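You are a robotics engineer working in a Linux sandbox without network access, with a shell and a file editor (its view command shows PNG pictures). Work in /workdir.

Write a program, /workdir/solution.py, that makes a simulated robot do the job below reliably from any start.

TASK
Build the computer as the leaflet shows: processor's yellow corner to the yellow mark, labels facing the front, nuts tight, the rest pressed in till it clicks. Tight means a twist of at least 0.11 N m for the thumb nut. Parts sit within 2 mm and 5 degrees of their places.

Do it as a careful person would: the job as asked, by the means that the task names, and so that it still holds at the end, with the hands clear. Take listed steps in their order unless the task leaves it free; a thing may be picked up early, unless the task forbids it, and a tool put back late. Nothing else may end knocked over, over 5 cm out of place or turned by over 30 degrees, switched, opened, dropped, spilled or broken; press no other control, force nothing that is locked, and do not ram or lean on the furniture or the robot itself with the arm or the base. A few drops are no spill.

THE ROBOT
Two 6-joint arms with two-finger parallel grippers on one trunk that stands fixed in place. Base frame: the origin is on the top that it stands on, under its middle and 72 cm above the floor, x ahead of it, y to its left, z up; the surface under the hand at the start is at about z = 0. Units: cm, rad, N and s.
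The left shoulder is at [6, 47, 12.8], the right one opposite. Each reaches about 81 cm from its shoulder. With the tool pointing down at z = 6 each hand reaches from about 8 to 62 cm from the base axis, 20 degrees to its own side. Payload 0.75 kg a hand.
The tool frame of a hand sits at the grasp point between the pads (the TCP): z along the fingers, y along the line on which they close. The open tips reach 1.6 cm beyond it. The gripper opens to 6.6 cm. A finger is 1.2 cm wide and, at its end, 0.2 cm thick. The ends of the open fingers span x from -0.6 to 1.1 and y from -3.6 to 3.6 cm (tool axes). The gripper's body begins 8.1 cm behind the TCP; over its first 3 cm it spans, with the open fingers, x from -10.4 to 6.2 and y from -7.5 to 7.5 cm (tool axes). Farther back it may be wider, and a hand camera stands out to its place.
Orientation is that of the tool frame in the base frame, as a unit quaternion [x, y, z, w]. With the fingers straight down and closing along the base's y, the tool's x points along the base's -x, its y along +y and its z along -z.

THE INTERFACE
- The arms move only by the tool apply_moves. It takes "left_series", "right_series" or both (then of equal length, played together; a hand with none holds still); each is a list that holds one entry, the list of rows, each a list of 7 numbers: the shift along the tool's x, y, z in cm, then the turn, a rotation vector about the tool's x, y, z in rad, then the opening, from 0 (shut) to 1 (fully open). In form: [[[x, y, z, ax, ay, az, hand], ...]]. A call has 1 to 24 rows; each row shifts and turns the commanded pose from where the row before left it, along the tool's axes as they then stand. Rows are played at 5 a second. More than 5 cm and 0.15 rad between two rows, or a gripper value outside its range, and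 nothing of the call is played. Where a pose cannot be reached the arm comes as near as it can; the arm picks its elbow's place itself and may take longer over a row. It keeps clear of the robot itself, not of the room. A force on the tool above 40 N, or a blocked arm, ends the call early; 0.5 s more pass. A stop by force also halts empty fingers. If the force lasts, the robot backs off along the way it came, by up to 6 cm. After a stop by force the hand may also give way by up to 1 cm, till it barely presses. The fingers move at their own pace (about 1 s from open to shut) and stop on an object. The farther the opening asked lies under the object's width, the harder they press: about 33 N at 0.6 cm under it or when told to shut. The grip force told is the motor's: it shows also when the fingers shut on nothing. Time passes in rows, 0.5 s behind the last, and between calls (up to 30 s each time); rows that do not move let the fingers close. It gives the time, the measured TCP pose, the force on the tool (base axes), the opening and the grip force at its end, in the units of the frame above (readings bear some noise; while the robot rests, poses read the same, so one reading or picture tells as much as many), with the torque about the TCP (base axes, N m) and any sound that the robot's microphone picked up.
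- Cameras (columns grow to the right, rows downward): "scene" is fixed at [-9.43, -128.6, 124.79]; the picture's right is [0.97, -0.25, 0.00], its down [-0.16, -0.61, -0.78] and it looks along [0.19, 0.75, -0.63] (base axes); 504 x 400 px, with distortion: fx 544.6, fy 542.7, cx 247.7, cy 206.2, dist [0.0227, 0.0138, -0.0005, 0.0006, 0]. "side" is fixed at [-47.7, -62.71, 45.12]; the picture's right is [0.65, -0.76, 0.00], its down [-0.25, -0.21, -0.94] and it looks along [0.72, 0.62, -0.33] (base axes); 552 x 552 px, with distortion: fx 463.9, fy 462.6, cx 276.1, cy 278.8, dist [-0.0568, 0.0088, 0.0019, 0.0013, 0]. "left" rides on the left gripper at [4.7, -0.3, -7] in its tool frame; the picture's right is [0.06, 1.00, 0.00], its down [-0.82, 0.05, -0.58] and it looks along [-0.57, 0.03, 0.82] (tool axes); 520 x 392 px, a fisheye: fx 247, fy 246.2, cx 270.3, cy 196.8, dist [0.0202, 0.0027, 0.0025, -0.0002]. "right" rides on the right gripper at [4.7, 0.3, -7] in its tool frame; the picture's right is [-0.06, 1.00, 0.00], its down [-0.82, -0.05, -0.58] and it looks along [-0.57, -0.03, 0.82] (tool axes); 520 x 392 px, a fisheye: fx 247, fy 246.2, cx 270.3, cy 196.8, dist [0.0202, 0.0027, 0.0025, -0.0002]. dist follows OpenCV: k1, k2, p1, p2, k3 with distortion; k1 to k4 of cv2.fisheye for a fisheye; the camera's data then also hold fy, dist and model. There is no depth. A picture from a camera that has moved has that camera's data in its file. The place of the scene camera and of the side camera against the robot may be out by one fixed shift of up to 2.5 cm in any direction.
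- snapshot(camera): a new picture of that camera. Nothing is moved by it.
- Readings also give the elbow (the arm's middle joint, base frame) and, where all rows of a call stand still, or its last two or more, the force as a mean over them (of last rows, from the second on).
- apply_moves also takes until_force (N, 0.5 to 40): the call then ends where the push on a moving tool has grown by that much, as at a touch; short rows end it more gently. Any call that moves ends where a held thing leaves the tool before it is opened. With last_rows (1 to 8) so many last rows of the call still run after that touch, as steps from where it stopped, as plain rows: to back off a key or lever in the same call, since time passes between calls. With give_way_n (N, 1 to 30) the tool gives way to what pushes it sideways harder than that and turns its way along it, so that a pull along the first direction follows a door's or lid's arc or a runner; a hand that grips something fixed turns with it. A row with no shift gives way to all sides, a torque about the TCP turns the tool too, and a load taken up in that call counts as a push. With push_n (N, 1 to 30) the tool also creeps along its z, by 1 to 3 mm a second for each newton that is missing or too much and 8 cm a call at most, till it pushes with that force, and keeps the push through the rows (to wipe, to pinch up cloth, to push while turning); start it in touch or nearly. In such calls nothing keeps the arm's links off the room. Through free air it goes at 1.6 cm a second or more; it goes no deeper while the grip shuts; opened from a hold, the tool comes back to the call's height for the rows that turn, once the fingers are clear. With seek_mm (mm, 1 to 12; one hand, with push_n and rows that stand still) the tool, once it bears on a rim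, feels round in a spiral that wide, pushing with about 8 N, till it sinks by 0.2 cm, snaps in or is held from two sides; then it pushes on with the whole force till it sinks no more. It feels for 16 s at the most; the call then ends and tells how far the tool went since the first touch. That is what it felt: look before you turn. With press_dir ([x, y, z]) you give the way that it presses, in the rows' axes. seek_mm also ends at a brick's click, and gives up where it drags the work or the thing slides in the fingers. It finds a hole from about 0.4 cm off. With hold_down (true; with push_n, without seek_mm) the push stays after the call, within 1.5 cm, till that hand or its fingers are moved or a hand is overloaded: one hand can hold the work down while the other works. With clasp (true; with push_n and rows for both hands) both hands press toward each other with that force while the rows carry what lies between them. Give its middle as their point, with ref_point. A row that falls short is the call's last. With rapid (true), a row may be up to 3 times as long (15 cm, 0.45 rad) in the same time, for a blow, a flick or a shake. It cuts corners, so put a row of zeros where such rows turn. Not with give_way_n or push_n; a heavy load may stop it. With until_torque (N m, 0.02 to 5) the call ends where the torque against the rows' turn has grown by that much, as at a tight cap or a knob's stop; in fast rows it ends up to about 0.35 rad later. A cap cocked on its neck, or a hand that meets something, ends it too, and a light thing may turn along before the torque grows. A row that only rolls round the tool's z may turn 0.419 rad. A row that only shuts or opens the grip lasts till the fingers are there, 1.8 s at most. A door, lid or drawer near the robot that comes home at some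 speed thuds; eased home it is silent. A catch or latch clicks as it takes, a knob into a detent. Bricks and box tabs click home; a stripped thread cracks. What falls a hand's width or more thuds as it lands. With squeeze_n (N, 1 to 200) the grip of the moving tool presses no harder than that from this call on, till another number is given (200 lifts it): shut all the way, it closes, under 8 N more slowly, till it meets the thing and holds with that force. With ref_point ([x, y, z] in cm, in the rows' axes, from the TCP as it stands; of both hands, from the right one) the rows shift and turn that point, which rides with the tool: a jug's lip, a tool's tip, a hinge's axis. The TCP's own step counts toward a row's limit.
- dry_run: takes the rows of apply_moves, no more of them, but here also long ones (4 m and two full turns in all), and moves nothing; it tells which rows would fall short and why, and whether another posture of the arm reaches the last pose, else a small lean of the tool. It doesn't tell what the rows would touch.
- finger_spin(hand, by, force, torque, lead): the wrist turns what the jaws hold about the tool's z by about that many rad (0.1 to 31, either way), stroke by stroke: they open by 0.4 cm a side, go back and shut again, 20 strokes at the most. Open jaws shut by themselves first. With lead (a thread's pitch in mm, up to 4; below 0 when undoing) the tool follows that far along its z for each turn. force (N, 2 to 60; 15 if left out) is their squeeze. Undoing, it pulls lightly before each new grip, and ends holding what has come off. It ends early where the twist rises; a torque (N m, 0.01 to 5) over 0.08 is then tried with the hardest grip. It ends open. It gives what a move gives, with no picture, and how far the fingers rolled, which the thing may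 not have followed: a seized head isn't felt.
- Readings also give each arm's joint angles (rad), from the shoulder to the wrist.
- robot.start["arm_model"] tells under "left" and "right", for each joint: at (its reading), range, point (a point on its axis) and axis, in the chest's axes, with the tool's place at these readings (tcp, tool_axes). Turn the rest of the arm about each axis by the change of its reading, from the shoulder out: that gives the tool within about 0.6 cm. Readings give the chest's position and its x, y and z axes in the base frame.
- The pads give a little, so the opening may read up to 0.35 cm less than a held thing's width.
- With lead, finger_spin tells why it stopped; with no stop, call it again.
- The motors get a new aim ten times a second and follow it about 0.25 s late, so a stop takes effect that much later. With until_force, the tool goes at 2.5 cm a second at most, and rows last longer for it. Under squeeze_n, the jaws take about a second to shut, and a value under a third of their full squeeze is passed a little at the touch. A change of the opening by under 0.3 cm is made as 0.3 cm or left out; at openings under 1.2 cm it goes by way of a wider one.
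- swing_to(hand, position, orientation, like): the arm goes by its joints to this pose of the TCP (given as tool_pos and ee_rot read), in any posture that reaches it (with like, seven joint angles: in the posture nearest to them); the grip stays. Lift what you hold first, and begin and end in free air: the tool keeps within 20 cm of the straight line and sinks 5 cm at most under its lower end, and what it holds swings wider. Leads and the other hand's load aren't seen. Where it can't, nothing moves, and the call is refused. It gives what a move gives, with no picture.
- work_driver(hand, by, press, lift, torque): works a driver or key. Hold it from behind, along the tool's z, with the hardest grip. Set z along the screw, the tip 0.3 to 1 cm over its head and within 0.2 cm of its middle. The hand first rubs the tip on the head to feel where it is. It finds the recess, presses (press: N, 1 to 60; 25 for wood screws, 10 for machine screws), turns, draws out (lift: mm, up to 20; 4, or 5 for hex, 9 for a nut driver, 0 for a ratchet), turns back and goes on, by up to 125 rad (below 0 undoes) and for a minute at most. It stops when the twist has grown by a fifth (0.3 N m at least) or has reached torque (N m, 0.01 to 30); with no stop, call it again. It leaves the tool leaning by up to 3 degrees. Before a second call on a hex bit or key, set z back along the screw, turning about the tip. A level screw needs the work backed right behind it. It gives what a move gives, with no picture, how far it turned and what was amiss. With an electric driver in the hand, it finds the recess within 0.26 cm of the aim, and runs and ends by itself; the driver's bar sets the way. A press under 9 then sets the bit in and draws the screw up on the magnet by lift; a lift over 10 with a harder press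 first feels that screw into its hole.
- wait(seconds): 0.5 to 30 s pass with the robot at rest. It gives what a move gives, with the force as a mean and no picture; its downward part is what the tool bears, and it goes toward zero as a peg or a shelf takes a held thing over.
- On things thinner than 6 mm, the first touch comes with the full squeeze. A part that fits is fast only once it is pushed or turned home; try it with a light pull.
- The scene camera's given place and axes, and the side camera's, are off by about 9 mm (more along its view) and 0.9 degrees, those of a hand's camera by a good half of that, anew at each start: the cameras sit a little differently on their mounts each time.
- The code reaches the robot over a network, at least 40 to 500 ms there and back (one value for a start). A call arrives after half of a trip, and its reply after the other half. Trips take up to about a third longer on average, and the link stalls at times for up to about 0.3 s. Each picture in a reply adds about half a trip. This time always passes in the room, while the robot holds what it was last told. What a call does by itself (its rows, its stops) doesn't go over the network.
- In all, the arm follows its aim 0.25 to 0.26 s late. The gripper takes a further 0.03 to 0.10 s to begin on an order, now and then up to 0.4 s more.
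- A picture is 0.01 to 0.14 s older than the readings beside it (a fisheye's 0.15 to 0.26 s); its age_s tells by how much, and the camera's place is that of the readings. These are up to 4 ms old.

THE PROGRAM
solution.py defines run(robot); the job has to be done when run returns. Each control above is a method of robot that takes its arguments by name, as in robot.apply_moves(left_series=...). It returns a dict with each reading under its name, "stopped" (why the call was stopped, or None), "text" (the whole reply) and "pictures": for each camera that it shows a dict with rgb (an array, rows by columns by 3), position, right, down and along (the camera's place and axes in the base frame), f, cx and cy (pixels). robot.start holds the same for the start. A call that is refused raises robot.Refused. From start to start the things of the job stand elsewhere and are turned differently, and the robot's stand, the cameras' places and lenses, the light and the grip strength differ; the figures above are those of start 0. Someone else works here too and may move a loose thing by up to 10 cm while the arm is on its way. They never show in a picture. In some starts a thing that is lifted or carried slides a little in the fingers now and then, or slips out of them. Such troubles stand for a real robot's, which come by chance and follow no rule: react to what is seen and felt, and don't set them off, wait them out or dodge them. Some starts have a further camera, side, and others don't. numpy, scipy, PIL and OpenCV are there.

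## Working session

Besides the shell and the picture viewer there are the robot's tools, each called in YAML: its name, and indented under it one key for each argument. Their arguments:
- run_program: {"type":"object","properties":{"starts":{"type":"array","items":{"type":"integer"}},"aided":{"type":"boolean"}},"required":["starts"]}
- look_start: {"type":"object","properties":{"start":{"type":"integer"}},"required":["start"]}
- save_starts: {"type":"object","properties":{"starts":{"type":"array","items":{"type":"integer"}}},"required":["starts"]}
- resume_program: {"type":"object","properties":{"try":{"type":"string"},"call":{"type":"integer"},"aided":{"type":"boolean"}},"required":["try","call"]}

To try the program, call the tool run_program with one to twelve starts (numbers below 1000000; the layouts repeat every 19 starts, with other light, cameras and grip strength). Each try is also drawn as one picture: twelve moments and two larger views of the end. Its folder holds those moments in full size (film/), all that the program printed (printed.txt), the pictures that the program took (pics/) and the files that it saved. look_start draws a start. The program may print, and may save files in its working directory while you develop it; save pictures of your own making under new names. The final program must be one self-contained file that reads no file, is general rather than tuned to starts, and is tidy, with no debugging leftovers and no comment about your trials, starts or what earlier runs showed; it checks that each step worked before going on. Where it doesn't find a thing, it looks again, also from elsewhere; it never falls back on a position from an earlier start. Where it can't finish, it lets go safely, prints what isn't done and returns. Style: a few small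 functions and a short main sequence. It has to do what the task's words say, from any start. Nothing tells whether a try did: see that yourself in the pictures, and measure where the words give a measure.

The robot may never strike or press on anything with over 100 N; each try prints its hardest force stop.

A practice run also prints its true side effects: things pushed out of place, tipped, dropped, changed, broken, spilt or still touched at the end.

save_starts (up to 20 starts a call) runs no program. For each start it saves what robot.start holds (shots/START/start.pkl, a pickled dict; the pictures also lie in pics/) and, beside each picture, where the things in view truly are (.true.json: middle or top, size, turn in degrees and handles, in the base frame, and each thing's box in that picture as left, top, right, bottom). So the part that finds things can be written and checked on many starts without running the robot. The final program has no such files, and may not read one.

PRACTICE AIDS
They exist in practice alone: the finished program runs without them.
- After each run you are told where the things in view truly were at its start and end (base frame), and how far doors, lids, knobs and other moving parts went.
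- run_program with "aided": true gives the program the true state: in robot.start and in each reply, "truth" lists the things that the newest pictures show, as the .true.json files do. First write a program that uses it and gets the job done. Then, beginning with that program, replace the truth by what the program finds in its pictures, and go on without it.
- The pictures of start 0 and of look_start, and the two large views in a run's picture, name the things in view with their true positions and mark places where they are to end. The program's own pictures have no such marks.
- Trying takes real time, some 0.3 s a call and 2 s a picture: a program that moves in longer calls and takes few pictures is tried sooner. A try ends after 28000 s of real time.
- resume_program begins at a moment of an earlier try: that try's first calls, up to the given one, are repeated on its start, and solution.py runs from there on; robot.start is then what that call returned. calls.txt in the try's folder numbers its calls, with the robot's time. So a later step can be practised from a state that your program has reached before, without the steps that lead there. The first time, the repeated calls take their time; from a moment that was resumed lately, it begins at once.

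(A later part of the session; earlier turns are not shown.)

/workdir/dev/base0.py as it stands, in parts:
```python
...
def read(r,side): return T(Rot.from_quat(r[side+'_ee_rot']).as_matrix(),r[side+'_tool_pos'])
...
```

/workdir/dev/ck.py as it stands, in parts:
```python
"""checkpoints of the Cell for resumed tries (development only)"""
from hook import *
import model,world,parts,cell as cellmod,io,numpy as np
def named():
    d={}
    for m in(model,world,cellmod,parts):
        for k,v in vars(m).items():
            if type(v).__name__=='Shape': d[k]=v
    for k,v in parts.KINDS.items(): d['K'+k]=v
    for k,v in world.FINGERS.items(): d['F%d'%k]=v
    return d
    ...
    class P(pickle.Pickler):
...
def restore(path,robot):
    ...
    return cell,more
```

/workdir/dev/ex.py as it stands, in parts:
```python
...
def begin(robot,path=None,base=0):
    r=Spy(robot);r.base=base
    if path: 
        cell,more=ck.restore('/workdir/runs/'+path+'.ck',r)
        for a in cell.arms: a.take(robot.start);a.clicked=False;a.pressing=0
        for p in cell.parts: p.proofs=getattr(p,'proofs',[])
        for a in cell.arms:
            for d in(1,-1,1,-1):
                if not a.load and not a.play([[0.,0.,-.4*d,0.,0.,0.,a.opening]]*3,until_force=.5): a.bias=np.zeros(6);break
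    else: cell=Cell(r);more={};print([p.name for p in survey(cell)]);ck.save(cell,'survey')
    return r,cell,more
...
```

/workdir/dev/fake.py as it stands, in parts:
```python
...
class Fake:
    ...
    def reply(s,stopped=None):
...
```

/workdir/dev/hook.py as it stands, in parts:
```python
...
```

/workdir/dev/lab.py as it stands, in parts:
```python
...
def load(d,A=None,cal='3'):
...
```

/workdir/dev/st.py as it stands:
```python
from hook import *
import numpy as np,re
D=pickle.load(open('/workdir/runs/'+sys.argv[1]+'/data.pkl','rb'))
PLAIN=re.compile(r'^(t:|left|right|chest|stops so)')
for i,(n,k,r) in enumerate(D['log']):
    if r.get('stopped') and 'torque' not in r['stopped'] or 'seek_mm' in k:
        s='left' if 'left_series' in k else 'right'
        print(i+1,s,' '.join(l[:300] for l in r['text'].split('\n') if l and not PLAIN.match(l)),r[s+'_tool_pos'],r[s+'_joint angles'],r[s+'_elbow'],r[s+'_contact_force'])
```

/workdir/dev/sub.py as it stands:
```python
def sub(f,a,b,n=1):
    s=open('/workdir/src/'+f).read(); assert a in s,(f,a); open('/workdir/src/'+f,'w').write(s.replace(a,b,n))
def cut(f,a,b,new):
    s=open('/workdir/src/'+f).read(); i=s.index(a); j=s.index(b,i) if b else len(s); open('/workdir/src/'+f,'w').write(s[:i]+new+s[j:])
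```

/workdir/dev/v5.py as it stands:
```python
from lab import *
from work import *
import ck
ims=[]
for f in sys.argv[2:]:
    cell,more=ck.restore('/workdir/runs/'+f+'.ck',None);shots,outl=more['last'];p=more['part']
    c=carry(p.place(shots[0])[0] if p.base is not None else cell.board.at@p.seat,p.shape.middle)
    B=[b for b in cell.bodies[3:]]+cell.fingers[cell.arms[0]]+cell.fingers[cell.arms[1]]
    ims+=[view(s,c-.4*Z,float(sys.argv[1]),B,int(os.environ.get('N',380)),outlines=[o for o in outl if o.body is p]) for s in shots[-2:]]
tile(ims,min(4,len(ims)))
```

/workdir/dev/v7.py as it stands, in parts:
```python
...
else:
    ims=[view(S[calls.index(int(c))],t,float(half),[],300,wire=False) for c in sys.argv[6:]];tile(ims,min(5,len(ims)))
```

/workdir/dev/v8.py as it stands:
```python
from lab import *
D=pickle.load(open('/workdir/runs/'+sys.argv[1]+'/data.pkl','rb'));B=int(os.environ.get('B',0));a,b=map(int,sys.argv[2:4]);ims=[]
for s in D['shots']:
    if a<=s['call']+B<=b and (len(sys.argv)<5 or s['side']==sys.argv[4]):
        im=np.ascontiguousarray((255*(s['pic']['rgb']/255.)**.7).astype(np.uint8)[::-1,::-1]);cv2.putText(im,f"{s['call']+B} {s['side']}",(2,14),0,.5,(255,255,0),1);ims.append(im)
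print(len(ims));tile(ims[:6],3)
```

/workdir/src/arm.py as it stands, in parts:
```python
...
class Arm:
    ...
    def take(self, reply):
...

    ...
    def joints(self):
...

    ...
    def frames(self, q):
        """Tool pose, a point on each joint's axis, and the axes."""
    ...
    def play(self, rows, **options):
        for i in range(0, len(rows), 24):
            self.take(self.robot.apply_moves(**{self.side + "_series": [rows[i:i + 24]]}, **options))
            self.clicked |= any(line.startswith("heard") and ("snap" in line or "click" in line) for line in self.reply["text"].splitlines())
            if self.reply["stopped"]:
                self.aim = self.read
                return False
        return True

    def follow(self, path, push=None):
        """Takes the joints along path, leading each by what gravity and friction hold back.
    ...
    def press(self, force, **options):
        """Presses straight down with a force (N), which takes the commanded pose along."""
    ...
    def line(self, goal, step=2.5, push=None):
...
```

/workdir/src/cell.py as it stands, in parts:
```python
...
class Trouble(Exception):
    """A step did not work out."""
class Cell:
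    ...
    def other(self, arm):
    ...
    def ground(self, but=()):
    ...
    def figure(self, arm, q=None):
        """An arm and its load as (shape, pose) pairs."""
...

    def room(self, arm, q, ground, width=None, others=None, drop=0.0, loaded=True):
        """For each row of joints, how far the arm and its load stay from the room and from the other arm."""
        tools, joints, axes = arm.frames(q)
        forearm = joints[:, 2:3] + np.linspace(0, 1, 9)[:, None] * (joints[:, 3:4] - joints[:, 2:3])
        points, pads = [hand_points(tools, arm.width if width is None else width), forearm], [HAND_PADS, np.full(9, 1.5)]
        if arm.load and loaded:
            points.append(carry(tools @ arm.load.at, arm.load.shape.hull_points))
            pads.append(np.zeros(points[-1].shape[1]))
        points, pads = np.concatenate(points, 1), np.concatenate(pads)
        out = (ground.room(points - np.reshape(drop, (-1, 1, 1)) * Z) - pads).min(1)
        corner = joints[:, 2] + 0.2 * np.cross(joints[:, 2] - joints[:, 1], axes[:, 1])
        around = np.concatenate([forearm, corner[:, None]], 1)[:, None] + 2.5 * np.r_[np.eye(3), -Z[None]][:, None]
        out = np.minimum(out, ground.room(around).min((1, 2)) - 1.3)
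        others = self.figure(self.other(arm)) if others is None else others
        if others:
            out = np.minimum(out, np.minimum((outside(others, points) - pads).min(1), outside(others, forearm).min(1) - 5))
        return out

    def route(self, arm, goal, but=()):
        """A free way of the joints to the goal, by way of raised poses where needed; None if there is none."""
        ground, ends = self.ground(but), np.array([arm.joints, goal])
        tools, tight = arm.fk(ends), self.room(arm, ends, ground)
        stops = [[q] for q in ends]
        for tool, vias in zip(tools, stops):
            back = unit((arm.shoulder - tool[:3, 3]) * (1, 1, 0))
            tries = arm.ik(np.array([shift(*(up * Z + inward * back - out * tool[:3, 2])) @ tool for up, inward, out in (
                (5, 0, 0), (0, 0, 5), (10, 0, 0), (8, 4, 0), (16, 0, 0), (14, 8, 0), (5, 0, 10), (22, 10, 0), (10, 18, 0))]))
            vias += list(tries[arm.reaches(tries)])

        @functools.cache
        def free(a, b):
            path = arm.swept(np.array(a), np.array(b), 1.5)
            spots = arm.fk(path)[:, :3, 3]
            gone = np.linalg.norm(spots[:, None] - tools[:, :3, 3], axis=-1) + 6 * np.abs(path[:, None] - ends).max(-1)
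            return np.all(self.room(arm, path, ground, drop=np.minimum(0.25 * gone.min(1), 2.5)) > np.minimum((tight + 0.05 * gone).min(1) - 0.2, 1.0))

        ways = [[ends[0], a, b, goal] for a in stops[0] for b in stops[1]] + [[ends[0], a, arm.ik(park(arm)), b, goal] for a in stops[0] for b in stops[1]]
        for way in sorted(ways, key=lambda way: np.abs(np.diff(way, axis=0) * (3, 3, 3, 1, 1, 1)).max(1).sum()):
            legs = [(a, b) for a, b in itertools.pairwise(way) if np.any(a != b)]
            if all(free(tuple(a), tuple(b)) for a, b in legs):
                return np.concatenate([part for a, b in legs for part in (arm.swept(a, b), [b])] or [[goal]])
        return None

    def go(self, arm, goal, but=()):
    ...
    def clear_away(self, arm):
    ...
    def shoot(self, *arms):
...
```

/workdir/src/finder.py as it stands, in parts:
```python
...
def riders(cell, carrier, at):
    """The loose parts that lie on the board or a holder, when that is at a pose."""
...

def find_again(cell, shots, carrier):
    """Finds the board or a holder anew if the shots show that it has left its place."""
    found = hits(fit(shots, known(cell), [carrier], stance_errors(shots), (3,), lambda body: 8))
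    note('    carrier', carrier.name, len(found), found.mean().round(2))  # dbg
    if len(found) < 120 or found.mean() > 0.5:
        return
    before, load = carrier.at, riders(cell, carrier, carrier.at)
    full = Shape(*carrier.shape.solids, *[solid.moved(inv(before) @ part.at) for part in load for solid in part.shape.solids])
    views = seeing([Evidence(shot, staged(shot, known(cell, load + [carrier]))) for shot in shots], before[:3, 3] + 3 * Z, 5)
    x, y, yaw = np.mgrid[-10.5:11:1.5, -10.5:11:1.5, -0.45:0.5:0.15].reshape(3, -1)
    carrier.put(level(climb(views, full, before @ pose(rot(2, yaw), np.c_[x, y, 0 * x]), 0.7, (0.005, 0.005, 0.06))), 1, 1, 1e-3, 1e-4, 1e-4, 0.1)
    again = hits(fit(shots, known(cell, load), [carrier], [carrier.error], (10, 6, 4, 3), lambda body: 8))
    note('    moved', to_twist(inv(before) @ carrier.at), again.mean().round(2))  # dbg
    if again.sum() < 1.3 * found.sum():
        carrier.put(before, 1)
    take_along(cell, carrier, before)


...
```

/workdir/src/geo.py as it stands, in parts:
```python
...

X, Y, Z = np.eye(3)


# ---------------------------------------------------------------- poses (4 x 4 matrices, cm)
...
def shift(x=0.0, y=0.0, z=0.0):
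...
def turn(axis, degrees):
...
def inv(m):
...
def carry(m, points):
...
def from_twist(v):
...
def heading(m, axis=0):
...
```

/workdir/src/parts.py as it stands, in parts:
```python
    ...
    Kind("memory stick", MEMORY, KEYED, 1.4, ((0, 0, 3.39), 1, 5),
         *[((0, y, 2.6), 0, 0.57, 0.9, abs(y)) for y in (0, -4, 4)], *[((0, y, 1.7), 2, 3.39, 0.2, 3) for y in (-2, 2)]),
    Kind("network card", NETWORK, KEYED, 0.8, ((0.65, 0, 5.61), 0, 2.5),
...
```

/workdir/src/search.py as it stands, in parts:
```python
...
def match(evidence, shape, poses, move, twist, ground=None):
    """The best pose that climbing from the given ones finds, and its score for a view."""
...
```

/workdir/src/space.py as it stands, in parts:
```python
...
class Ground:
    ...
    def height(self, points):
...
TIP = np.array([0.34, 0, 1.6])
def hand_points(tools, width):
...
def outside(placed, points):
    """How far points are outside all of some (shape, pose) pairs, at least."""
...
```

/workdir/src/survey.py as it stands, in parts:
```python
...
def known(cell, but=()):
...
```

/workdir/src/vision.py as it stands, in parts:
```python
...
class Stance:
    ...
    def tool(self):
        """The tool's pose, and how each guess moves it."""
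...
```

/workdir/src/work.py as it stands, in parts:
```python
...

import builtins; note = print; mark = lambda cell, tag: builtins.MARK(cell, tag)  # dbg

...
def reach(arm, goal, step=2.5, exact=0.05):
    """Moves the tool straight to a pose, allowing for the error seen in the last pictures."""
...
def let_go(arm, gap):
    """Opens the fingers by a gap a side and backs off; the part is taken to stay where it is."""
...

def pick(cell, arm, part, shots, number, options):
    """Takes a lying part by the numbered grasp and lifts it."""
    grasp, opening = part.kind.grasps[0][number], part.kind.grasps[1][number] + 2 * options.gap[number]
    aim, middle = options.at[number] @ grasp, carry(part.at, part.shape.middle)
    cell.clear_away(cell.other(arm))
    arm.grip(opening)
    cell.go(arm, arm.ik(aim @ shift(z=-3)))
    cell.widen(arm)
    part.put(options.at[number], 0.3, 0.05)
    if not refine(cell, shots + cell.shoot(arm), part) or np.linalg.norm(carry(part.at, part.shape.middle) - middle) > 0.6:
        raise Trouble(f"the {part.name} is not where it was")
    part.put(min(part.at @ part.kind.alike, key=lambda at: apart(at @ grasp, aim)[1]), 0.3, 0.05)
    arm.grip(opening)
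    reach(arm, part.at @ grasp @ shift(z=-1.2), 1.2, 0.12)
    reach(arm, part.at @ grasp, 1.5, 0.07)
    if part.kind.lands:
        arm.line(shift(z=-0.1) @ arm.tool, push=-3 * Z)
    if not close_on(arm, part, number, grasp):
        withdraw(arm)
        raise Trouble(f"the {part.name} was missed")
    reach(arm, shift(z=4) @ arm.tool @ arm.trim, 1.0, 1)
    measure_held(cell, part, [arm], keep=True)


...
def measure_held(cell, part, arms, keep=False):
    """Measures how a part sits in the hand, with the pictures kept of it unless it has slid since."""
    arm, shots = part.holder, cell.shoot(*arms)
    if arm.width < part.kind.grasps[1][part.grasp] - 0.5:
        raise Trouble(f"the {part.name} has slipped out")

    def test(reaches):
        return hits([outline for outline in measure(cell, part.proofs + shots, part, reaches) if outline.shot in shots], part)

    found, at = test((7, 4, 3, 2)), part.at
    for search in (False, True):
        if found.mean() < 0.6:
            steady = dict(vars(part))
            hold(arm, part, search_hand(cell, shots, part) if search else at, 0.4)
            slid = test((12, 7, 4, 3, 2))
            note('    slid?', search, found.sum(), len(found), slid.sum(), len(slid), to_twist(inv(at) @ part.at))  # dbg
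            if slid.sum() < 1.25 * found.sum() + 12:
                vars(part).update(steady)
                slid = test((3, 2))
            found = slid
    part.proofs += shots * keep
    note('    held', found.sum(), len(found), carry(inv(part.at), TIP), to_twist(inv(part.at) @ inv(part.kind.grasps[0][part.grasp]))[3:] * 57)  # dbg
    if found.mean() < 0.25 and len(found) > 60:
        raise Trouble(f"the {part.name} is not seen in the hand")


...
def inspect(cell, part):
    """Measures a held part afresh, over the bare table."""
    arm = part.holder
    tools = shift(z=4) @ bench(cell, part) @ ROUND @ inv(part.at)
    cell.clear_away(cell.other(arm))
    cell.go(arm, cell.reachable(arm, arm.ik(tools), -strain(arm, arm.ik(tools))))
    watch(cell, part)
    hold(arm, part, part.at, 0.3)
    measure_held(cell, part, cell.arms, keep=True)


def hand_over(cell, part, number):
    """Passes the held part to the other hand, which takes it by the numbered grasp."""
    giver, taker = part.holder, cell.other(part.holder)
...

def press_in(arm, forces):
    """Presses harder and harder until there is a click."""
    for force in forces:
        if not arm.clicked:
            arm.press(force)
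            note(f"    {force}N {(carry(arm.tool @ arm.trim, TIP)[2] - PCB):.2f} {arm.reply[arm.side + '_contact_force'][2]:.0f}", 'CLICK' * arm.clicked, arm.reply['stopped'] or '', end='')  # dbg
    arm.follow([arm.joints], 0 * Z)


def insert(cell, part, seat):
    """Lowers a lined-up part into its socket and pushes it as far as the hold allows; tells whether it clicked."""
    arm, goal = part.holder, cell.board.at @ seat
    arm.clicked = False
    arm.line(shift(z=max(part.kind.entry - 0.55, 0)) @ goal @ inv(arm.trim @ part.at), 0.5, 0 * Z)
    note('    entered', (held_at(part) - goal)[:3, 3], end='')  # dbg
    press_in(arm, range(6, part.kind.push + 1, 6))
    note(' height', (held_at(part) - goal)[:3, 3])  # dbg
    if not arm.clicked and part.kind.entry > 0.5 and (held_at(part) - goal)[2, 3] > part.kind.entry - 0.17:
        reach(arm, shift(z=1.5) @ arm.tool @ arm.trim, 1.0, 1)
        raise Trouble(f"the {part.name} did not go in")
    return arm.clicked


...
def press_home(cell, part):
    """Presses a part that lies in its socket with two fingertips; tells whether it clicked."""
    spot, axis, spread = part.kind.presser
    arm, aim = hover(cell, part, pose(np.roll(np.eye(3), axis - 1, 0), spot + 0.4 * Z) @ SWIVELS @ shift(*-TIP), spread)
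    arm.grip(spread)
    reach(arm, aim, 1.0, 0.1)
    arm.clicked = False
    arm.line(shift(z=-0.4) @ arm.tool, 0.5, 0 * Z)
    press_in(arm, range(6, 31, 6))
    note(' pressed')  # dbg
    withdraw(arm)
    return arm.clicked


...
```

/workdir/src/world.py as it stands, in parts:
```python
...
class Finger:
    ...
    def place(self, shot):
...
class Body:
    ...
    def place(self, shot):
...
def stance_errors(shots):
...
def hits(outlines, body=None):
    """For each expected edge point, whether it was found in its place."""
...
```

View /workdir/tmp/m.png

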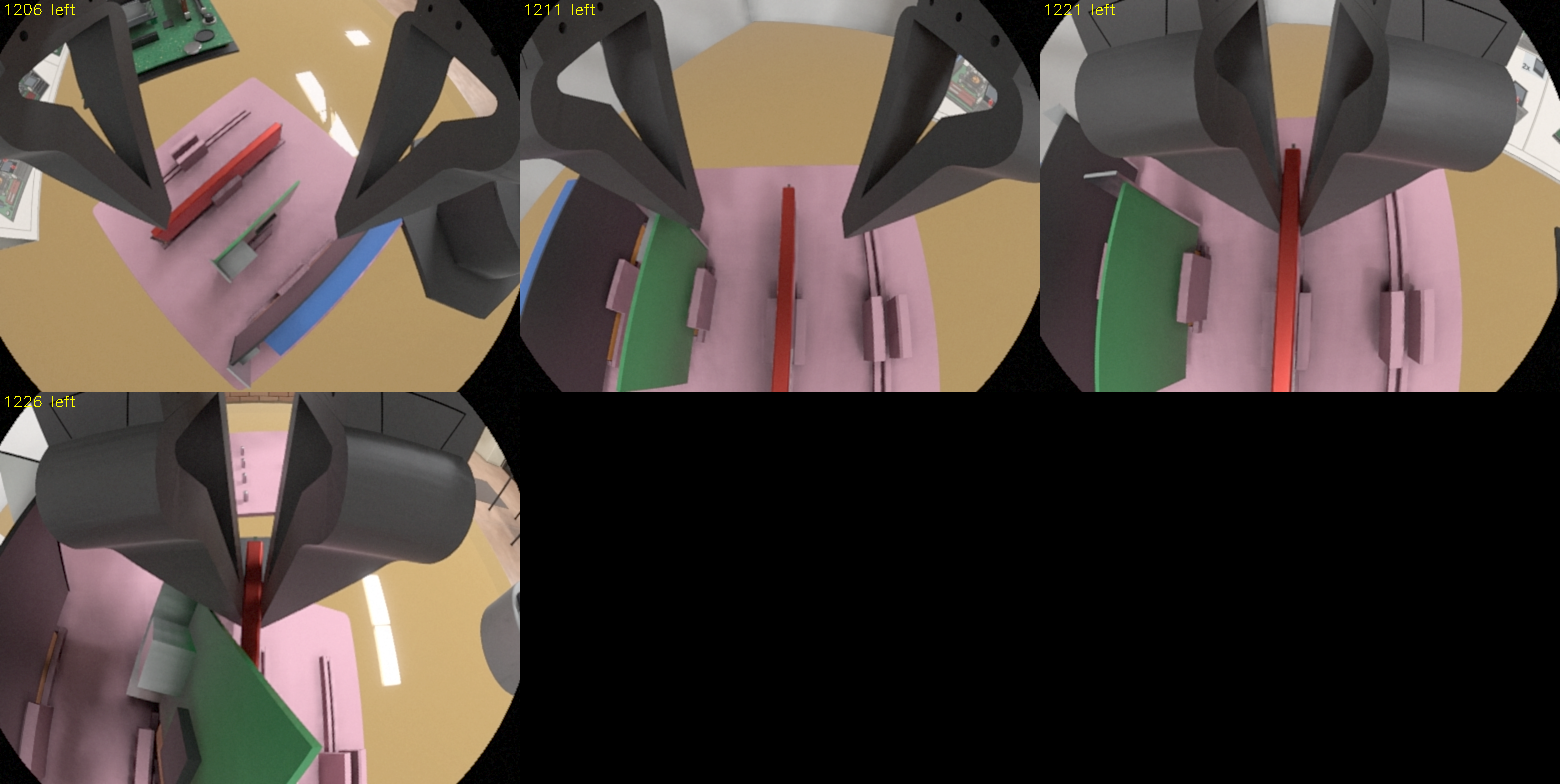

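```bash
cd /workdir/dev; python st.py 031_start14; cat > t8.py <<'E'
from lab import *
from work import *
import ck
np.set_printoptions(linewidth=250,suppress=True,precision=2)
run,ckn,call=sys.argv[1:4]
cell,more=ck.restore(f'/workdir/runs/{run}/{ckn}.ck',None);D=pickle.load(open(f'/workdir/runs/{run}/data.pkl','rb'))
for a in cell.arms: a.take(D['log'][int(call)-1][2])
for a in cell.arms:
    o=cell.other(a);P=hand_points(a.tool,a.width);d=np.array([outside([f],P) for f in cell.figure(o)]);k,i=np.unravel_index(d.argmin(),d.shape)
    print(a.side,d.min(1),'own point',carry(inv(a.tool),P[i]),'in other tool',carry(inv(o.tool),P[i]),a.joints)
E
python t8.py 031_start14 trouble10b 347
```

```text
1 left stopped in row 2 (left hand): the force on the tool changed by as much as was asked; the commanded pose now lies on the row's line, as far along as the tool got [26.32, 39.07, 24.4] [0.302, -0.489, 0.0, 1.984, 0.077, 1.613, -0.555] [-2.39, 49.6, 42.1] [-0.2, -0.6, 1.9]
2 right stopped in row 2 (right hand): the force on the tool changed by as much as was asked; the commanded pose now lies on the row's line, as far along as the tool got [17.82, -0.86, 2.15] [1.058, 0.874, 0.0, 1.107, 0.67, 1.688, -2.138] [19.21, -23.59, 27.5] [-3.8, -6.4, 1.6]
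347 left stopped in row 22 (left hand): the arm was blocked (hand on the other arm); the commanded pose is now the measured one [17.07, -2.52, 9.53] [1.314, 0.539, 0.0, 1.234, 0.094, 1.328, -0.574] [11.2, 27.1, 35.51] [0.7, -8.0, 2.3]
386 left stopped in row 1 (left hand): the force on the tool passed its limit at 40 N (the readings are from after the stop); the commanded pose is now the measured one [25.39, 0.55, 7.86] [1.077, 0.307, 0.0, 1.777, 0.447, 0.611, -0.75] [13.02, 34.0, 39.58] [0.5, -1.6, 0.5]
left [-0.08  0.83 -2.   29.14  4.28] own point [ -7.83   2.4  -14.  ] in other tool [ -6.82   0.11 -10.1 ] [-1.33  0.55  1.24 -0.03  1.35  0.56]
right [ 2.19  3.79 -1.52 28.28  1.66  4.29] own point [-5.17  2.4  -8.1 ] in other tool [ -8.88   0.88 -11.07] [ 1.06 -0.04  2.19  0.83  0.56 -1.48]
```

```bash
cd /workdir/dev; python - <<'E'
import pickle
D=pickle.load(open('/workdir/runs/031_start14/data.pkl','rb'))
print({r['stopped'][22:] for n,k,r in D['log'] if r.get('stopped')})
E
python - <<'E'
from sub import *
sub('cell.py','''    def room(self, arm, q, ground, width=None, others=None, drop=0.0, loaded=True):
        """For each row of joints, how far the arm and its load stay from the room and from the other arm."""''','''    def room(self, *arguments, **options):
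        return self.rooms(*arguments, **options).min(0)

    def rooms(self, arm, q, ground, width=None, others=None, drop=0.0, loaded=True):
        """For each row of joints, how far the arm and its load stay from the room, and how far from the other arm."""''')
cut('cell.py',"        if others:\n","    def route(","""        beside = np.minimum((outside(others, points) - pads).min(1), outside(others, forearm).min(1) - 5) if others else out + 9
        return np.array([out, beside])

""")
sub('cell.py',"tools, tight = arm.fk(ends), self.room(arm, ends, ground)\n","tools, tight = arm.fk(ends), np.maximum(self.rooms(arm, ends, ground), [(-9, -0.8), (-9, 0)])\n")
sub('cell.py',"            return np.all(self.room(arm, path, ground, drop=np.minimum(0.25 * gone.min(1), 2.5)) > np.minimum((tight + 0.05 * gone).min(1) - 0.2, 1.0))",
"""            needed = np.minimum((tight[:, None] + 0.05 * gone).min(-1) - 0.2, 1.0)
            return np.all(self.rooms(arm, path, ground, drop=np.minimum(0.25 * gone.min(1), 2.5)) > needed)""")
sub('work.py',"""    measure_held(cell, part, cell.arms, keep=True)


def hand_over""","""    measure_held(cell, part, cell.arms, keep=True)
    cell.clear_away(cell.other(arm))


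def hand_over""")
sub('work.py',"""    reach(arm, shift(z=4) @ arm.tool @ arm.trim, 1.0, 1)
    measure_held(cell, part, [arm], keep=True)
""","""    taken = arm.tool @ arm.trim
    if racked:
        ease_out(arm)
    reach(arm, shift(z=4) @ taken, 1.0, 1)
    if racked and not in_place(cell, cell.shoot(arm), part.mat)[0]:
        arm.line(taken @ inv(arm.trim), 0.5, 0 * Z)
        let_go(arm, options.gap[number])
        raise Trouble(f"the {part.name} stuck in its holder")
    measure_held(cell, part, [arm], keep=True)
""")
sub('work.py',"""    if part.kind.lands:
        arm.line""","""    racked = part.mat and part.at[2, 2] > 0.8 and part in riders(cell, part.mat, part.mat.at)
    if part.kind.lands:
        arm.line""")
sub('work.py',"def pick(",'''def ease_out(arm):
    """Draws a part up out of its slot, rocking it a little so that it does not wedge."""
    tips = arm.tool @ shift(*TIP)
    poses = [shift(z=0.16 * row) @ tips @ turn(0, (2, 0, -2, 0)[row % 4]) @ shift(*-TIP) for row in range(14)]
    arm.follow(arm.ik(np.repeat(poses, 2, 0)))


def pick(''')
cut('finder.py',"def find_again(","    before, load = carrier.at",'''def in_place(cell, shots, carrier):
    """Whether the board or a holder is where it was, as far as the shots show, and how many of its edge points are."""
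    found = hits(fit(shots, known(cell), [carrier], stance_errors(shots), (6, 3), lambda body: 6))
    note('    carrier', carrier.name, len(found), found.mean().round(2))  # dbg
    return len(found) < 80 or found.mean() > 0.4, found.sum()


def find_again(cell, shots, carrier):
    """Finds the board or a holder anew if the shots show that it has left its place."""
    stays, count = in_place(cell, shots, carrier)
    if stays:
        return
''')
sub('finder.py',"1.3 * found.sum()","count")
sub('work.py',"import builtins; note = print; mark","import builtins; mark")
sub('geo.py',"X, Y, Z = np.eye(3)\n","X, Y, Z = np.eye(3)\nnote = print  # dbg\n")
sub('parts.py',"*[((0, y, 2.6), 0, 0.57, 0.9, abs(y)) for y in (0, -4, 4)], *[((0, y, 1.7), 2, 3.39, 0.2, 3) for y in (-2, 2)]),","*[((0, y, 2.9), 0, 0.57, 0.55, abs(y)) for y in (0, -4, 4)], *[((0, y, 1.7), 2, 3.39, 0.2, 3) for y in (-2, 2)], push=18),")
sub('work.py',"    note('    held', found.sum()","    (keep or found.mean() < .6) and note('    held', found.sum()")
sub('work.py',"            note('    slid?'","            slid.sum() >= 1.25 * found.sum() + 12 and note('    slid?'")
s=open('ex.py').read()
s=s.replace("""            for d in(1,-1,1,-1):
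                if not a.load and not a.play([[0.,0.,-.4*d,0.,0.,0.,a.opening]]*3,until_force=.5): a.bias=np.zeros(6);break
""","""            for d in(1,-1,1,-1):
                if not a.load and not a.play([[0.,0.,0,0.,0.,-.1*d*np.sign(a.read[5]),a.opening]]*3,until_torque=.02): a.bias=np.zeros(6);break
""")
open('ex.py','w').write(s)
E
cd ..; cat > solution.py <<'E'
import sys; sys.path.insert(0,'/workdir/dev')
from ex import *
def run(robot): go(robot,'031_start14/in9',1199,range(10,15))
E
```

```text
{' hand): the force on the tool passed its limit at 40 N (the readings are from after the stop); the commanded pose is now the measured one', 't hand): the torque grew by the amount asked; the commanded pose is now the measured one', " hand): the force on the tool changed by as much as was asked; the commanded pose now lies on the row's line, as far along as the tool got", "t hand): the force on the tool changed by as much as was asked; the commanded pose now lies on the row's line, as far along as the tool got", 't hand): the arm was blocked (hand on the other arm); the commanded pose is now the measured one'}
```

resume_program:
  try: "031_start14"
  call: 1199

```text
start 14: the program ran to its end; ended at 2885 s after 329 calls; force stops 0; side effects: none; picture: runs/032_start14/film.png
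truly, at the start (base frame, cm): processor middle [23.1, -21.8, 1.5], turned -1.0 degrees; heat sink middle [53.3, -38.7, 1.7], turned 47.0 degrees; thumb nut middle [28.7, -17.2, 1.5], turned 155.0 degrees; thumb nut middle [29.3, -22.3, 2.6], turned -81.0 degrees; thumb nut middle [29.8, -25.8, 2.6], turned -81.0 degrees; thumb nut middle [30.4, -29.2, 2.6], turned -81.0 degrees; cooling fan middle [25.5, -36.6, 1.4], turned -22.0 degrees; memory stick middle [30.1, 35.5, 2.3], turned 25.0 degrees; memory stick middle [32.0, 31.4, 2.3], turned 25.0 degrees; graphics card middle [25.9, 44.7, 4.1], turned -65.0 degrees; network card middle [28.5, 40.5, 3.7], turned -65.0 degrees; disk drive middle [34.9, -32.6, 5.6], turned -81.0 degrees; disk drive middle [39.5, -31.8, 5.6], turned -81.0 degrees; coin cell middle [23.8, -26.5, 1.5], turned -81.0 degrees; beeper middle [16.3, -2.4, 0.6], turned 178.0 degrees; mainboard frame middle [33.8, 4.0, 2.5], turned -90.0 degrees
truly, at the end (base frame, cm): heat sink middle [35.5, 5.0, 4.4], turned 91.0 degrees; thumb nut middle [38.3, 9.7, 5.4], turned -37.0 degrees; thumb nut middle [32.5, 0.2, 5.3], turned 107.0 degrees; thumb nut middle [32.3, 9.6, 5.4], turned 60.0 degrees; thumb nut middle [38.5, 0.3, 5.3], turned -100.0 degrees; cooling fan middle [36.3, 5.6, 6.9], turned -178.0 degrees; memory stick middle [27.3, 5.1, 2.9], turned -89.0 degrees; memory stick middle [19.7, 5.2, 0.3], turned -89.0 degrees; graphics card middle [26.0, 44.7, 4.1], turned -65.0 degrees; network card middle [28.5, 40.4, 3.7], turned -65.0 degrees; disk drive middle [31.9, -31.0, 5.6], turned -85.0 degrees; disk drive middle [36.4, -30.6, 5.6], turned -85.0 degrees; coin cell middle [28.5, 18.4, 2.2], turned -84.0 degrees; beeper middle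 [25.4, 13.7, 2.6], turned -120.0 degrees; mainboard frame middle [33.6, 4.2, 2.5], turned -89.0 degrees; parts holder middle [28.8, -25.2, 1.3], turned -85.0 degrees
memory stick: trying again, as the left arm was stopped: stopped in row 17 (left hand): the arm was blocked (upper arm on something outside); the commanded pose is now the measured one
memory stick l 0.4 tilt 0 
    carrier rack 43 0.84
    held 176 184 [0.   0.   2.19] [-0.26  0.02  0.04]
  lined 1 [ 0.01  0.05 -0.02] [ 0.2 -0.2  0.2]
    entered [ 0.17 -0.08  1.15]    6N 3.24 12      12N 3.24 14      18N 3.22 20   height [ 0.21 -0.04  0.98]
    6N 4.06 7      12N 4.05 14      18N 4.06 22      24N 3.54 24      30N 1.31 18   pressed
    carrier board 1837 0.67
    carrier tray 84 0.0
    moved [-10.5  -10.5   -0.01  -0.    -0.    -0.45] 0.0
    carrier rack 87 0.76
    carrier board 1888 0.71
    carrier tray 454 0.02
    moved [ 1.74 14.96  0.   -0.   -0.    0.38] 0.72
    carrier rack 385 0.93
memory stick l 0.4 tilt 0 
    carrier rack 36 0.81
    held 175 183 [-0.    0.09  2.2 ] [-0.58  0.    0.01]
    held 177 352 [0.   0.04 2.22] [ 0.05 -0.13  0.05]
  lined 1 [-0.02  0.01 -0.08] [ 0.7  0.  -0.1]
    entered [0.07 0.13 0.93]    6N 3.01 8      12N 3.00 16      18N 3.00 21   height [ 0.11 -0.08  0.71]
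    6N 1.57 4      12N 1.05 15      18N 1.04 20      24N 1.05 26      30N 1.03 33   pressed
    carrier board 1858 0.64
    carrier tray 173 0.97
    carrier rack 145 0.74
memory stick rl 11.6 tilt 20 
    held 298 359 [ 0.05 -1.89  1.71] [ 0.19 -0.35 -0.14]
    held 473 524 [ 0.01 -0.11  2.46] [-0.84 -0.36 -0.09]
  lined 1 [-0.04  0.02 -0.05] [ 0.   0.5 -0.1]
    entered [0.03 0.02 0.71]    6N 3.18 7      12N 3.17 14      18N 3.15 20   height [ 0.13 -0.05  0.6 ]
    6N 1.47 4      12N 1.07 13      18N 1.06 20      24N 1.06 26      30N 1.05 34   pressed
Traceback (most recent call last):
  File "/workdir/dev/ex.py", line 26, in go
    for k in ks: CUR[0]=k;install(cell,cell.parts[k]);MARK(cell,'in')
                          ~~~~~~~^^^^^^^^^^^^^^^^^^^^
  File "/workdir/src/work.py", line 380, in install
    raise Trouble(f"the {part.name} could not be built in")
cell.Trouble: the memory stick could not be built in
```

```bash
cd /workdir/dev; python st.py 032_start14; cat > t9.py <<'E'
from lab import *
from work import *
import ck
cell,more=ck.restore('/workdir/runs/032_start14/trouble10.ck',None)
print(cell.desk.at[:3,3],heading(cell.desk.at))
for r,c in(('032_start14',None),('028_start14',385)):
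    D=pickle.load(open(f'/workdir/runs/{r}/data.pkl','rb'));a=cell.arms[0]
    i=[i for i,(n,k,x) in enumerate(D['log']) if 'upper' in (x.get('stopped') or '')][0]
    a.take(D['log'][i][2]);_,j,ax=a.frames(a.joints);print(j[2],j[2]+.2*np.cross(j[2]-j[1],ax[1]),cell.rooms(a,a.joints[None],cell.ground()).ravel())
E
python t9.py
```

```text
13 left the left upper arm leant on something, up to 38 N hardest press of base, trunk or arm so far: 32 N stopped in row 17 (left hand): the arm was blocked (upper arm on something outside); the commanded pose is now the measured one [21.37, 34.49, 13.29] [0.932, -0.646, 0.0, 2.487, -0.276, 1.127, 0.431] [-1.9, 57.7, 40.4] [0.9, 1.7, -4.1]
[ 3.35853840e+01  4.31284351e+00 -4.74666991e-03] 0.1914400340726205
[-1.61642601 57.68455154 40.61825043] [-4.83249379 62.17671472 37.99008643] [-53.29013062  38.16297391]
[ 0.48134573 57.7595501  41.08643497] [-2.09486951 62.75245925 38.66489802] [-52.61451721  37.61318816]
```

```bash
cd /workdir/dev; cat > t9.py <<'E'
from lab import *
from work import *
import ck
np.set_printoptions(linewidth=250,suppress=True,precision=2)
cell,more=ck.restore('/workdir/runs/032_start14/trouble10.ck',None)
D=pickle.load(open(f'/workdir/runs/032_start14/data.pkl','rb'));a=cell.arms[0]
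for i,(n,k,r) in enumerate(D['log'][:13]):
    if 'left_series' in k:
        cmd=a.tool;a.take(r);print(i+1,len(k['left_series'][0]),a.joints,a.tool[:3,3],cell.rooms(a,a.joints[None],cell.ground()).ravel())
Q=[]
for row in k['left_series'][0]: cmd=cmd@from_twist(row[:6]);Q.append(a.ik(cmd))
print(cell.rooms(a,np.array(Q),cell.ground())[0],Q[-1])
E
python t9.py
```

```text
1 3 [-1.11  0.53  1.3  -0.    1.32  1.54] [27.77  2.88  7.93] [ 1.05 17.81]
2 3 [-1.11  0.53  1.29 -0.    1.32  1.83] [27.82  2.75  8.13] [ 1.5  18.49]
3 3 [-1.11  0.53  1.29 -0.    1.32  1.54] [27.82  2.71  8.16] [ 1.05 17.64]
4 3 [-1.11  0.53  1.29 -0.    1.31  1.83] [27.83  2.64  8.19] [ 1.5  18.43]
9 3 [-1.11  0.53  1.29 -0.01  1.32  1.83] [27.76  2.58  8.36] [ 1.5  18.41]
10 16 [-0.82  0.27  1.8   0.1   1.53  0.92] [28.91 25.62  8.02] [ 1.5 30.3]
13 18 [-0.95 -0.64  2.49  0.34  1.15 -0.45] [21.93 35.27 13.53] [-53.29  38.16]
[  1.5    1.5    1.5    1.5    1.5    1.5    1.5    1.5    1.5    1.5    1.5    1.5    0.5   -0.25 -53.38 -54.42 -54.42 -54.42] [-1.02 -0.7   2.53  0.38  1.14 -0.57]
```

```bash
cd /workdir/dev; cat >> t9.py <<'E'
cell,more=ck.restore('/workdir/runs/031_start14/in9.ck',None);a=cell.arms[0]
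print('bias',a.bias,'aim',a.aim,'read',a.read)
a.take(D['log'][9][2]);print(cell.route(a,Q[-1]) is None, cell.rooms(a,Q[-1][None],cell.ground()).ravel())
cell,more=ck.restore('/workdir/runs/032_start14/trouble10.ck',None);print(cell.arms[0].bias)
for i in range(8): print(D['log'][i][2]['stopped'],list(D['log'][i][1])[0],D['log'][i][1][list(D['log'][i][1])[0]][0][0])
E
python t9.py | tail -12
```

```text
[  1.5    1.5    1.5    1.5    1.5    1.5    1.5    1.5    1.5    1.5    1.5    1.5    0.5   -0.25 -53.38 -54.42 -54.42 -54.42] [-1.02 -0.7   2.53  0.38  1.14 -0.57]
bias [ 0.01  0.    0.01 -0.01  0.02  0.03] aim [-1.07  0.38  1.38 -0.08  1.32  2.07] read [-1.08  0.41  1.39 -0.07  1.31  2.04]
True [-54.42  38.49]
[ 0.08 -0.01 -0.06  0.11  0.06  0.25]
None left_series [0.0, 0.0, 0, 0.0, 0.0, np.float64(-0.1), 0.7575757575757576]
None left_series [0.0, 0.0, 0, 0.0, 0.0, np.float64(0.1), 0.7575757575757576]
None left_series [0.0, 0.0, 0, 0.0, 0.0, np.float64(-0.1), 0.7575757575757576]
None left_series [0.0, 0.0, 0, 0.0, 0.0, np.float64(0.1), 0.7575757575757576]
None right_series [0.0, 0.0, 0, 0.0, 0.0, np.float64(0.1), 1.0]
None right_series [0.0, 0.0, 0, 0.0, 0.0, np.float64(-0.1), 1.0]
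None right_series [0.0, 0.0, 0, 0.0, 0.0, np.float64(0.1), 1.0]
None right_series [0.0, 0.0, 0, 0.0, 0.0, np.float64(-0.1), 1.0]
```

```bash
cd /workdir/dev; cat > texts.py <<'E'
import pickle,glob,re,collections,sys
PLAIN=re.compile(r'^(t:|left|right|chest|stops so)');C=collections.Counter()
for f in sorted(glob.glob('/workdir/runs/*/data.pkl'))[int(sys.argv[1]):]:
    try: D=pickle.load(open(f,'rb'))
    except Exception: continue
    for x in (D.get('log',[]) if isinstance(D,dict) else []):
        r=x[2]
        if x[0]=='apply_moves':
            for l in r.get('text','').split('\n'):
                if l and not PLAIN.match(l): C[re.sub(r'-?[\d.]+|left|right','#',l)[:230],bool(r.get('stopped'))]+=1
for k,v in C.items(): print(v,k)
E
python texts.py 0; du -sh /workdir/runs; df -h /workdir | tail -1
```

```text
10 ('the # forearm leant on something, up to # N', True)
8 ('stopped in row # (# hand): the arm was blocked; the commanded pose is now the measured one', True)
8 ('hardest press of base, trunk or arm so far: # N', True)
1 ('stopped in row # (# hand): the arm was blocked (forearm on something outside); the commanded pose is now the measured one', True)
682 ('hardest press of base, trunk or arm so far: # N', False)
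4 ('stopped in row # (# hand): the force on the tool passed its limit at # N (the readings are from after the stop); the commanded pose is now the measured one', True)
4 ('heard: snap', False)
7 ('stopped in row # (# hand): the torque grew by the amount asked; the commanded pose is now the measured one', True)
1 ('stopped in row # (# hand): the held thing # the tool; the commanded pose is now the measured one', True)
3 ('the # upper arm leant on something, up to # N', False)
1 ('the # tool went since the first touch: [#, #, #]', True)
1 ('stopped in row # (# hand): it sank and bears again, or is held from two sides; the commanded pose is now the measured one', True)
2 ('the # upper arm leant on something, up to # N', True)
2 ('stopped in row # (# hand): the arm was blocked (upper arm on something outside); the commanded pose is now the measured one', True)
2 ("stopped in row # (# hand): the force on the tool changed by as much as was asked; the commanded pose now lies on the row's line, as far along as the tool got", True)
1 ('stopped in row # (# hand): the arm was blocked (hand on the other arm); the commanded pose is now the measured one', True)
2.0G	/workdir/runs
/dev/vda        252G  3.4G   78G   5% /
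```

```bash
cd /workdir/dev; python - <<'E'
from sub import *
sub('arm.py','if self.reply["stopped"]:','if self.reply["stopped"] or "is now the measured" in self.reply["text"]:')
sub('finder.py',"if again.sum() < count:","if again.sum() < max(count, 0.5 * len(again), 60):")
cut('work.py',"def press_in(","def insert(",'''def press_in(arm, most, lowest):
    """Presses harder and harder until there is a click, or the fingertips slip below a height."""
    for force in range(6, most + 1, 6):
        if not arm.clicked and carry(arm.tool @ arm.trim, TIP)[2] > lowest:
            arm.press(force)
            note(f"    {force}N {(carry(arm.tool @ arm.trim, TIP)[2] - lowest - 0.25):.2f}", 'CLICK' * arm.clicked, arm.reply['stopped'] or '', end='')  # dbg
    arm.follow([arm.joints], 0 * Z)


''')
sub('work.py',"press_in(arm, range(6, part.kind.push + 1, 6))","press_in(arm, part.kind.push, carry(goal @ inv(part.at), TIP)[2] - 0.25)")
sub('work.py',"press_in(arm, range(6, 31, 6))","press_in(arm, 36, part.seat[2, 3] + spot[2] - 0.25)")
s=open('ex.py').read()
i=s.index("        for a in cell.arms:\n            for d in");j=s.index("    else: cell=Cell")
s=s[:i]+s[j:]
s=s.replace("    else: cell=Cell","        print('replay off',[(a.read-q).round(3) for a,q in zip(cell.arms,was)])\n    else: cell=Cell").replace("        for a in cell.arms: a.take","        was=[a.read for a in cell.arms]\n        for a in cell.arms: a.take")
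open('ex.py','w').write(s)
E
cd ..; cat > solution.py <<'E'
import sys; sys.path.insert(0,'/workdir/dev')
from ex import *
def run(robot): go(robot,ks=range(9,15))
E
```

```text
(no output)
```

run_program:
  starts: [14]

```text
start 14: the program ran to its end; ended at 1276 s after 566 calls; force stops 0; side effects: none; picture: runs/033_start14/film.png
truly, at the start (base frame, cm): processor middle [23.1, -21.8, 1.5], turned -1.0 degrees; heat sink middle [53.3, -38.7, 1.7], turned 47.0 degrees; thumb nut middle [28.7, -17.2, 1.5], turned 155.0 degrees; thumb nut middle [29.3, -22.3, 2.6], turned -81.0 degrees; thumb nut middle [29.8, -25.8, 2.6], turned -81.0 degrees; thumb nut middle [30.4, -29.2, 2.6], turned -81.0 degrees; cooling fan middle [25.5, -36.6, 1.4], turned -22.0 degrees; memory stick middle [30.1, 35.5, 2.3], turned 25.0 degrees; memory stick middle [32.0, 31.4, 2.3], turned 25.0 degrees; graphics card middle [25.9, 44.7, 4.1], turned -65.0 degrees; network card middle [28.5, 40.5, 3.7], turned -65.0 degrees; disk drive middle [34.9, -32.6, 5.6], turned -81.0 degrees; disk drive middle [39.5, -31.8, 5.6], turned -81.0 degrees; coin cell middle [23.8, -26.5, 1.5], turned -81.0 degrees; beeper middle [16.3, -2.4, 0.6], turned 178.0 degrees; mainboard frame middle [33.8, 4.0, 2.5], turned -90.0 degrees
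truly, at the end (base frame, cm): processor middle [23.1, -21.8, 1.5], turned -1.0 degrees; heat sink middle [53.3, -38.7, 1.7], turned 47.0 degrees; thumb nut middle [28.7, -17.2, 1.5], turned 155.0 degrees; thumb nut middle [29.3, -22.3, 2.6], turned -81.0 degrees; thumb nut middle [29.8, -25.8, 2.6], turned -81.0 degrees; thumb nut middle [30.4, -29.2, 2.6], turned -81.0 degrees; cooling fan middle [25.5, -36.6, 1.4], turned -22.0 degrees; memory stick middle [30.1, 35.5, 2.3], turned 25.0 degrees; memory stick middle [29.5, 5.1, 3.2], turned -92.0 degrees; graphics card middle [25.9, 44.7, 4.1], turned -65.0 degrees; network card middle [28.5, 40.4, 3.7], turned -65.0 degrees; disk drive middle [34.9, -32.6, 5.6], turned -81.0 degrees; disk drive middle [39.5, -31.8, 5.6], turned -81.0 degrees; coin cell middle [23.8, -26.5, 1.5], turned -81.0 degrees; beeper middle [16.3, -2.4, 0.6], turned 178.0 degrees; card holder middle [29.0, 38.0, 1.3], turned -65.0 degrees
[]
memory stick l 0.0 tilt 0 
    carrier rack 36 0.81
    held 158 180 [-0.    0.    2.33] [ 0.66 -0.02  0.07]
    held 185 371 [-0.    0.04  2.5 ] [1.87 0.   0.07]
  lined 2 [-0.03  0.01 -0.1 ] [-0.3 -0.1 -0.3]
    entered [ 0.01 -0.05  0.98]    6N 0.69      12N 0.56      18N 0.47   height [ 0.27 -0.04  0.48]
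    6N 0.52      12N 0.25      18N -1.93   pressed
    carrier board 2099 0.77
    carrier tray 295 0.87
    carrier rack 49 0.86
    carrier board 1667 0.84
    carrier tray 515 0.92
    carrier rack 431 0.91
    carrier board 1943 0.78
    carrier tray 345 0.92
    carrier rack 438 0.9
memory stick: trying again, as the memory stick was not found
    carrier board 2253 0.78
    carrier tray 514 0.9
    carrier rack 424 0.88
    carrier board 2044 0.79
    carrier tray 351 0.9
    carrier rack 461 0.89
    carrier board 1805 0.79
    carrier tray 405 0.91
    carrier rack 429 0.83
memory stick: trying again, as the memory stick was not found
    carrier board 2543 0.79
    carrier tray 488 0.9
    carrier rack 379 0.9
    carrier board 2163 0.7
    carrier tray 73 0.78
    carrier rack 132 0.89
    carrier board 2266 0.74
    carrier tray 188 0.85
    carrier rack 107 0.82
    carrier board 2491 0.77
    carrier tray 496 0.93
    carrier rack 448 0.9
memory stick: trying again, as the memory stick could not be made out
Traceback (most recent call last):
  File "/workdir/dev/ex.py", line 25, in go
    for k in ks: CUR[0]=k;install(cell,cell.parts[k]);MARK(cell,'in')
                          ~~~~~~~^^^^^^^^^^^^^^^^^^^^
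  File "/workdir/src/work.py", line 380, in install
    raise Trouble(f"the {part.name} could not be built in")
cell.Trouble: the memory stick could not be built in
```

```bash
cd /workdir/dev; cat ../runs/033_start14/ck.txt | tr '\n' ' '; python v5.py 8 033_start14/over9; cp ../tmp/m.png ../tmp/a.png; python v7.py 033_start14 over9 "(-5.6,1.1,3)" 8 0
```

```text
survey 85 over9 128 let9 135 trouble9 269 trouble9b 414 trouble9c 566 end9 566 [(13, 'r'), (18, 'r'), (21, 'r'), (51, 'l'), (116, 'l'), (117, 'r'), (123, 'l'), (124, 'r'), (127, 'l'), (128, 'r'), (141, 'l'), (153, 'l'), (156, 'l'), (197, 'l'), (339, 'l'), (391, 'l'), (425, 'l'), (468, 'l'), (471, 'l'), (474, 'l'), (477, 'l'), (496, 'l'), (499, 'l'), (508, 'l'), (532, 'l')]
```

View /workdir/tmp/a.png

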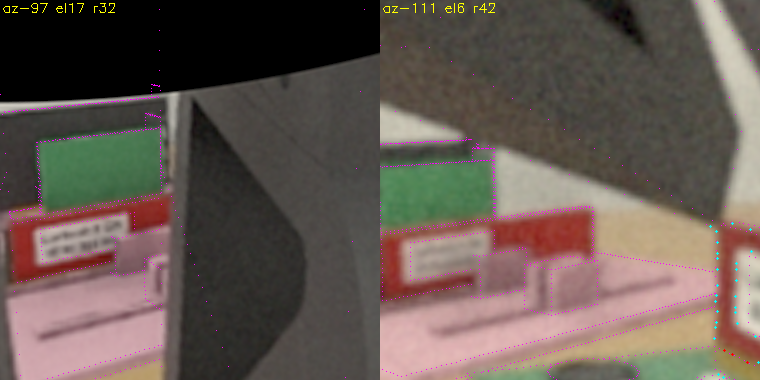

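```bash
cd /workdir/dev; sed -i 's/p.place(shots\[0\])/p.place(shots[-1])/' v5.py; sed -i 's/float(half),\[\],300,wire=False) for c in sys.argv\[6:\]\];tile(ims,min(5,len(ims)))/float(half),[cell.board],int(os.environ.get("N",300)),wire="W" in os.environ) for c in sys.argv[6:]];tile(ims,min(1560\/\/int(os.environ.get("N",300)),len(ims)))/' v7.py; N=500 python v7.py 033_start14 over9 "(-5.6,1.1,3)" 8.5 0 127 128 141 153 156 468
```

```text
(no output)
```

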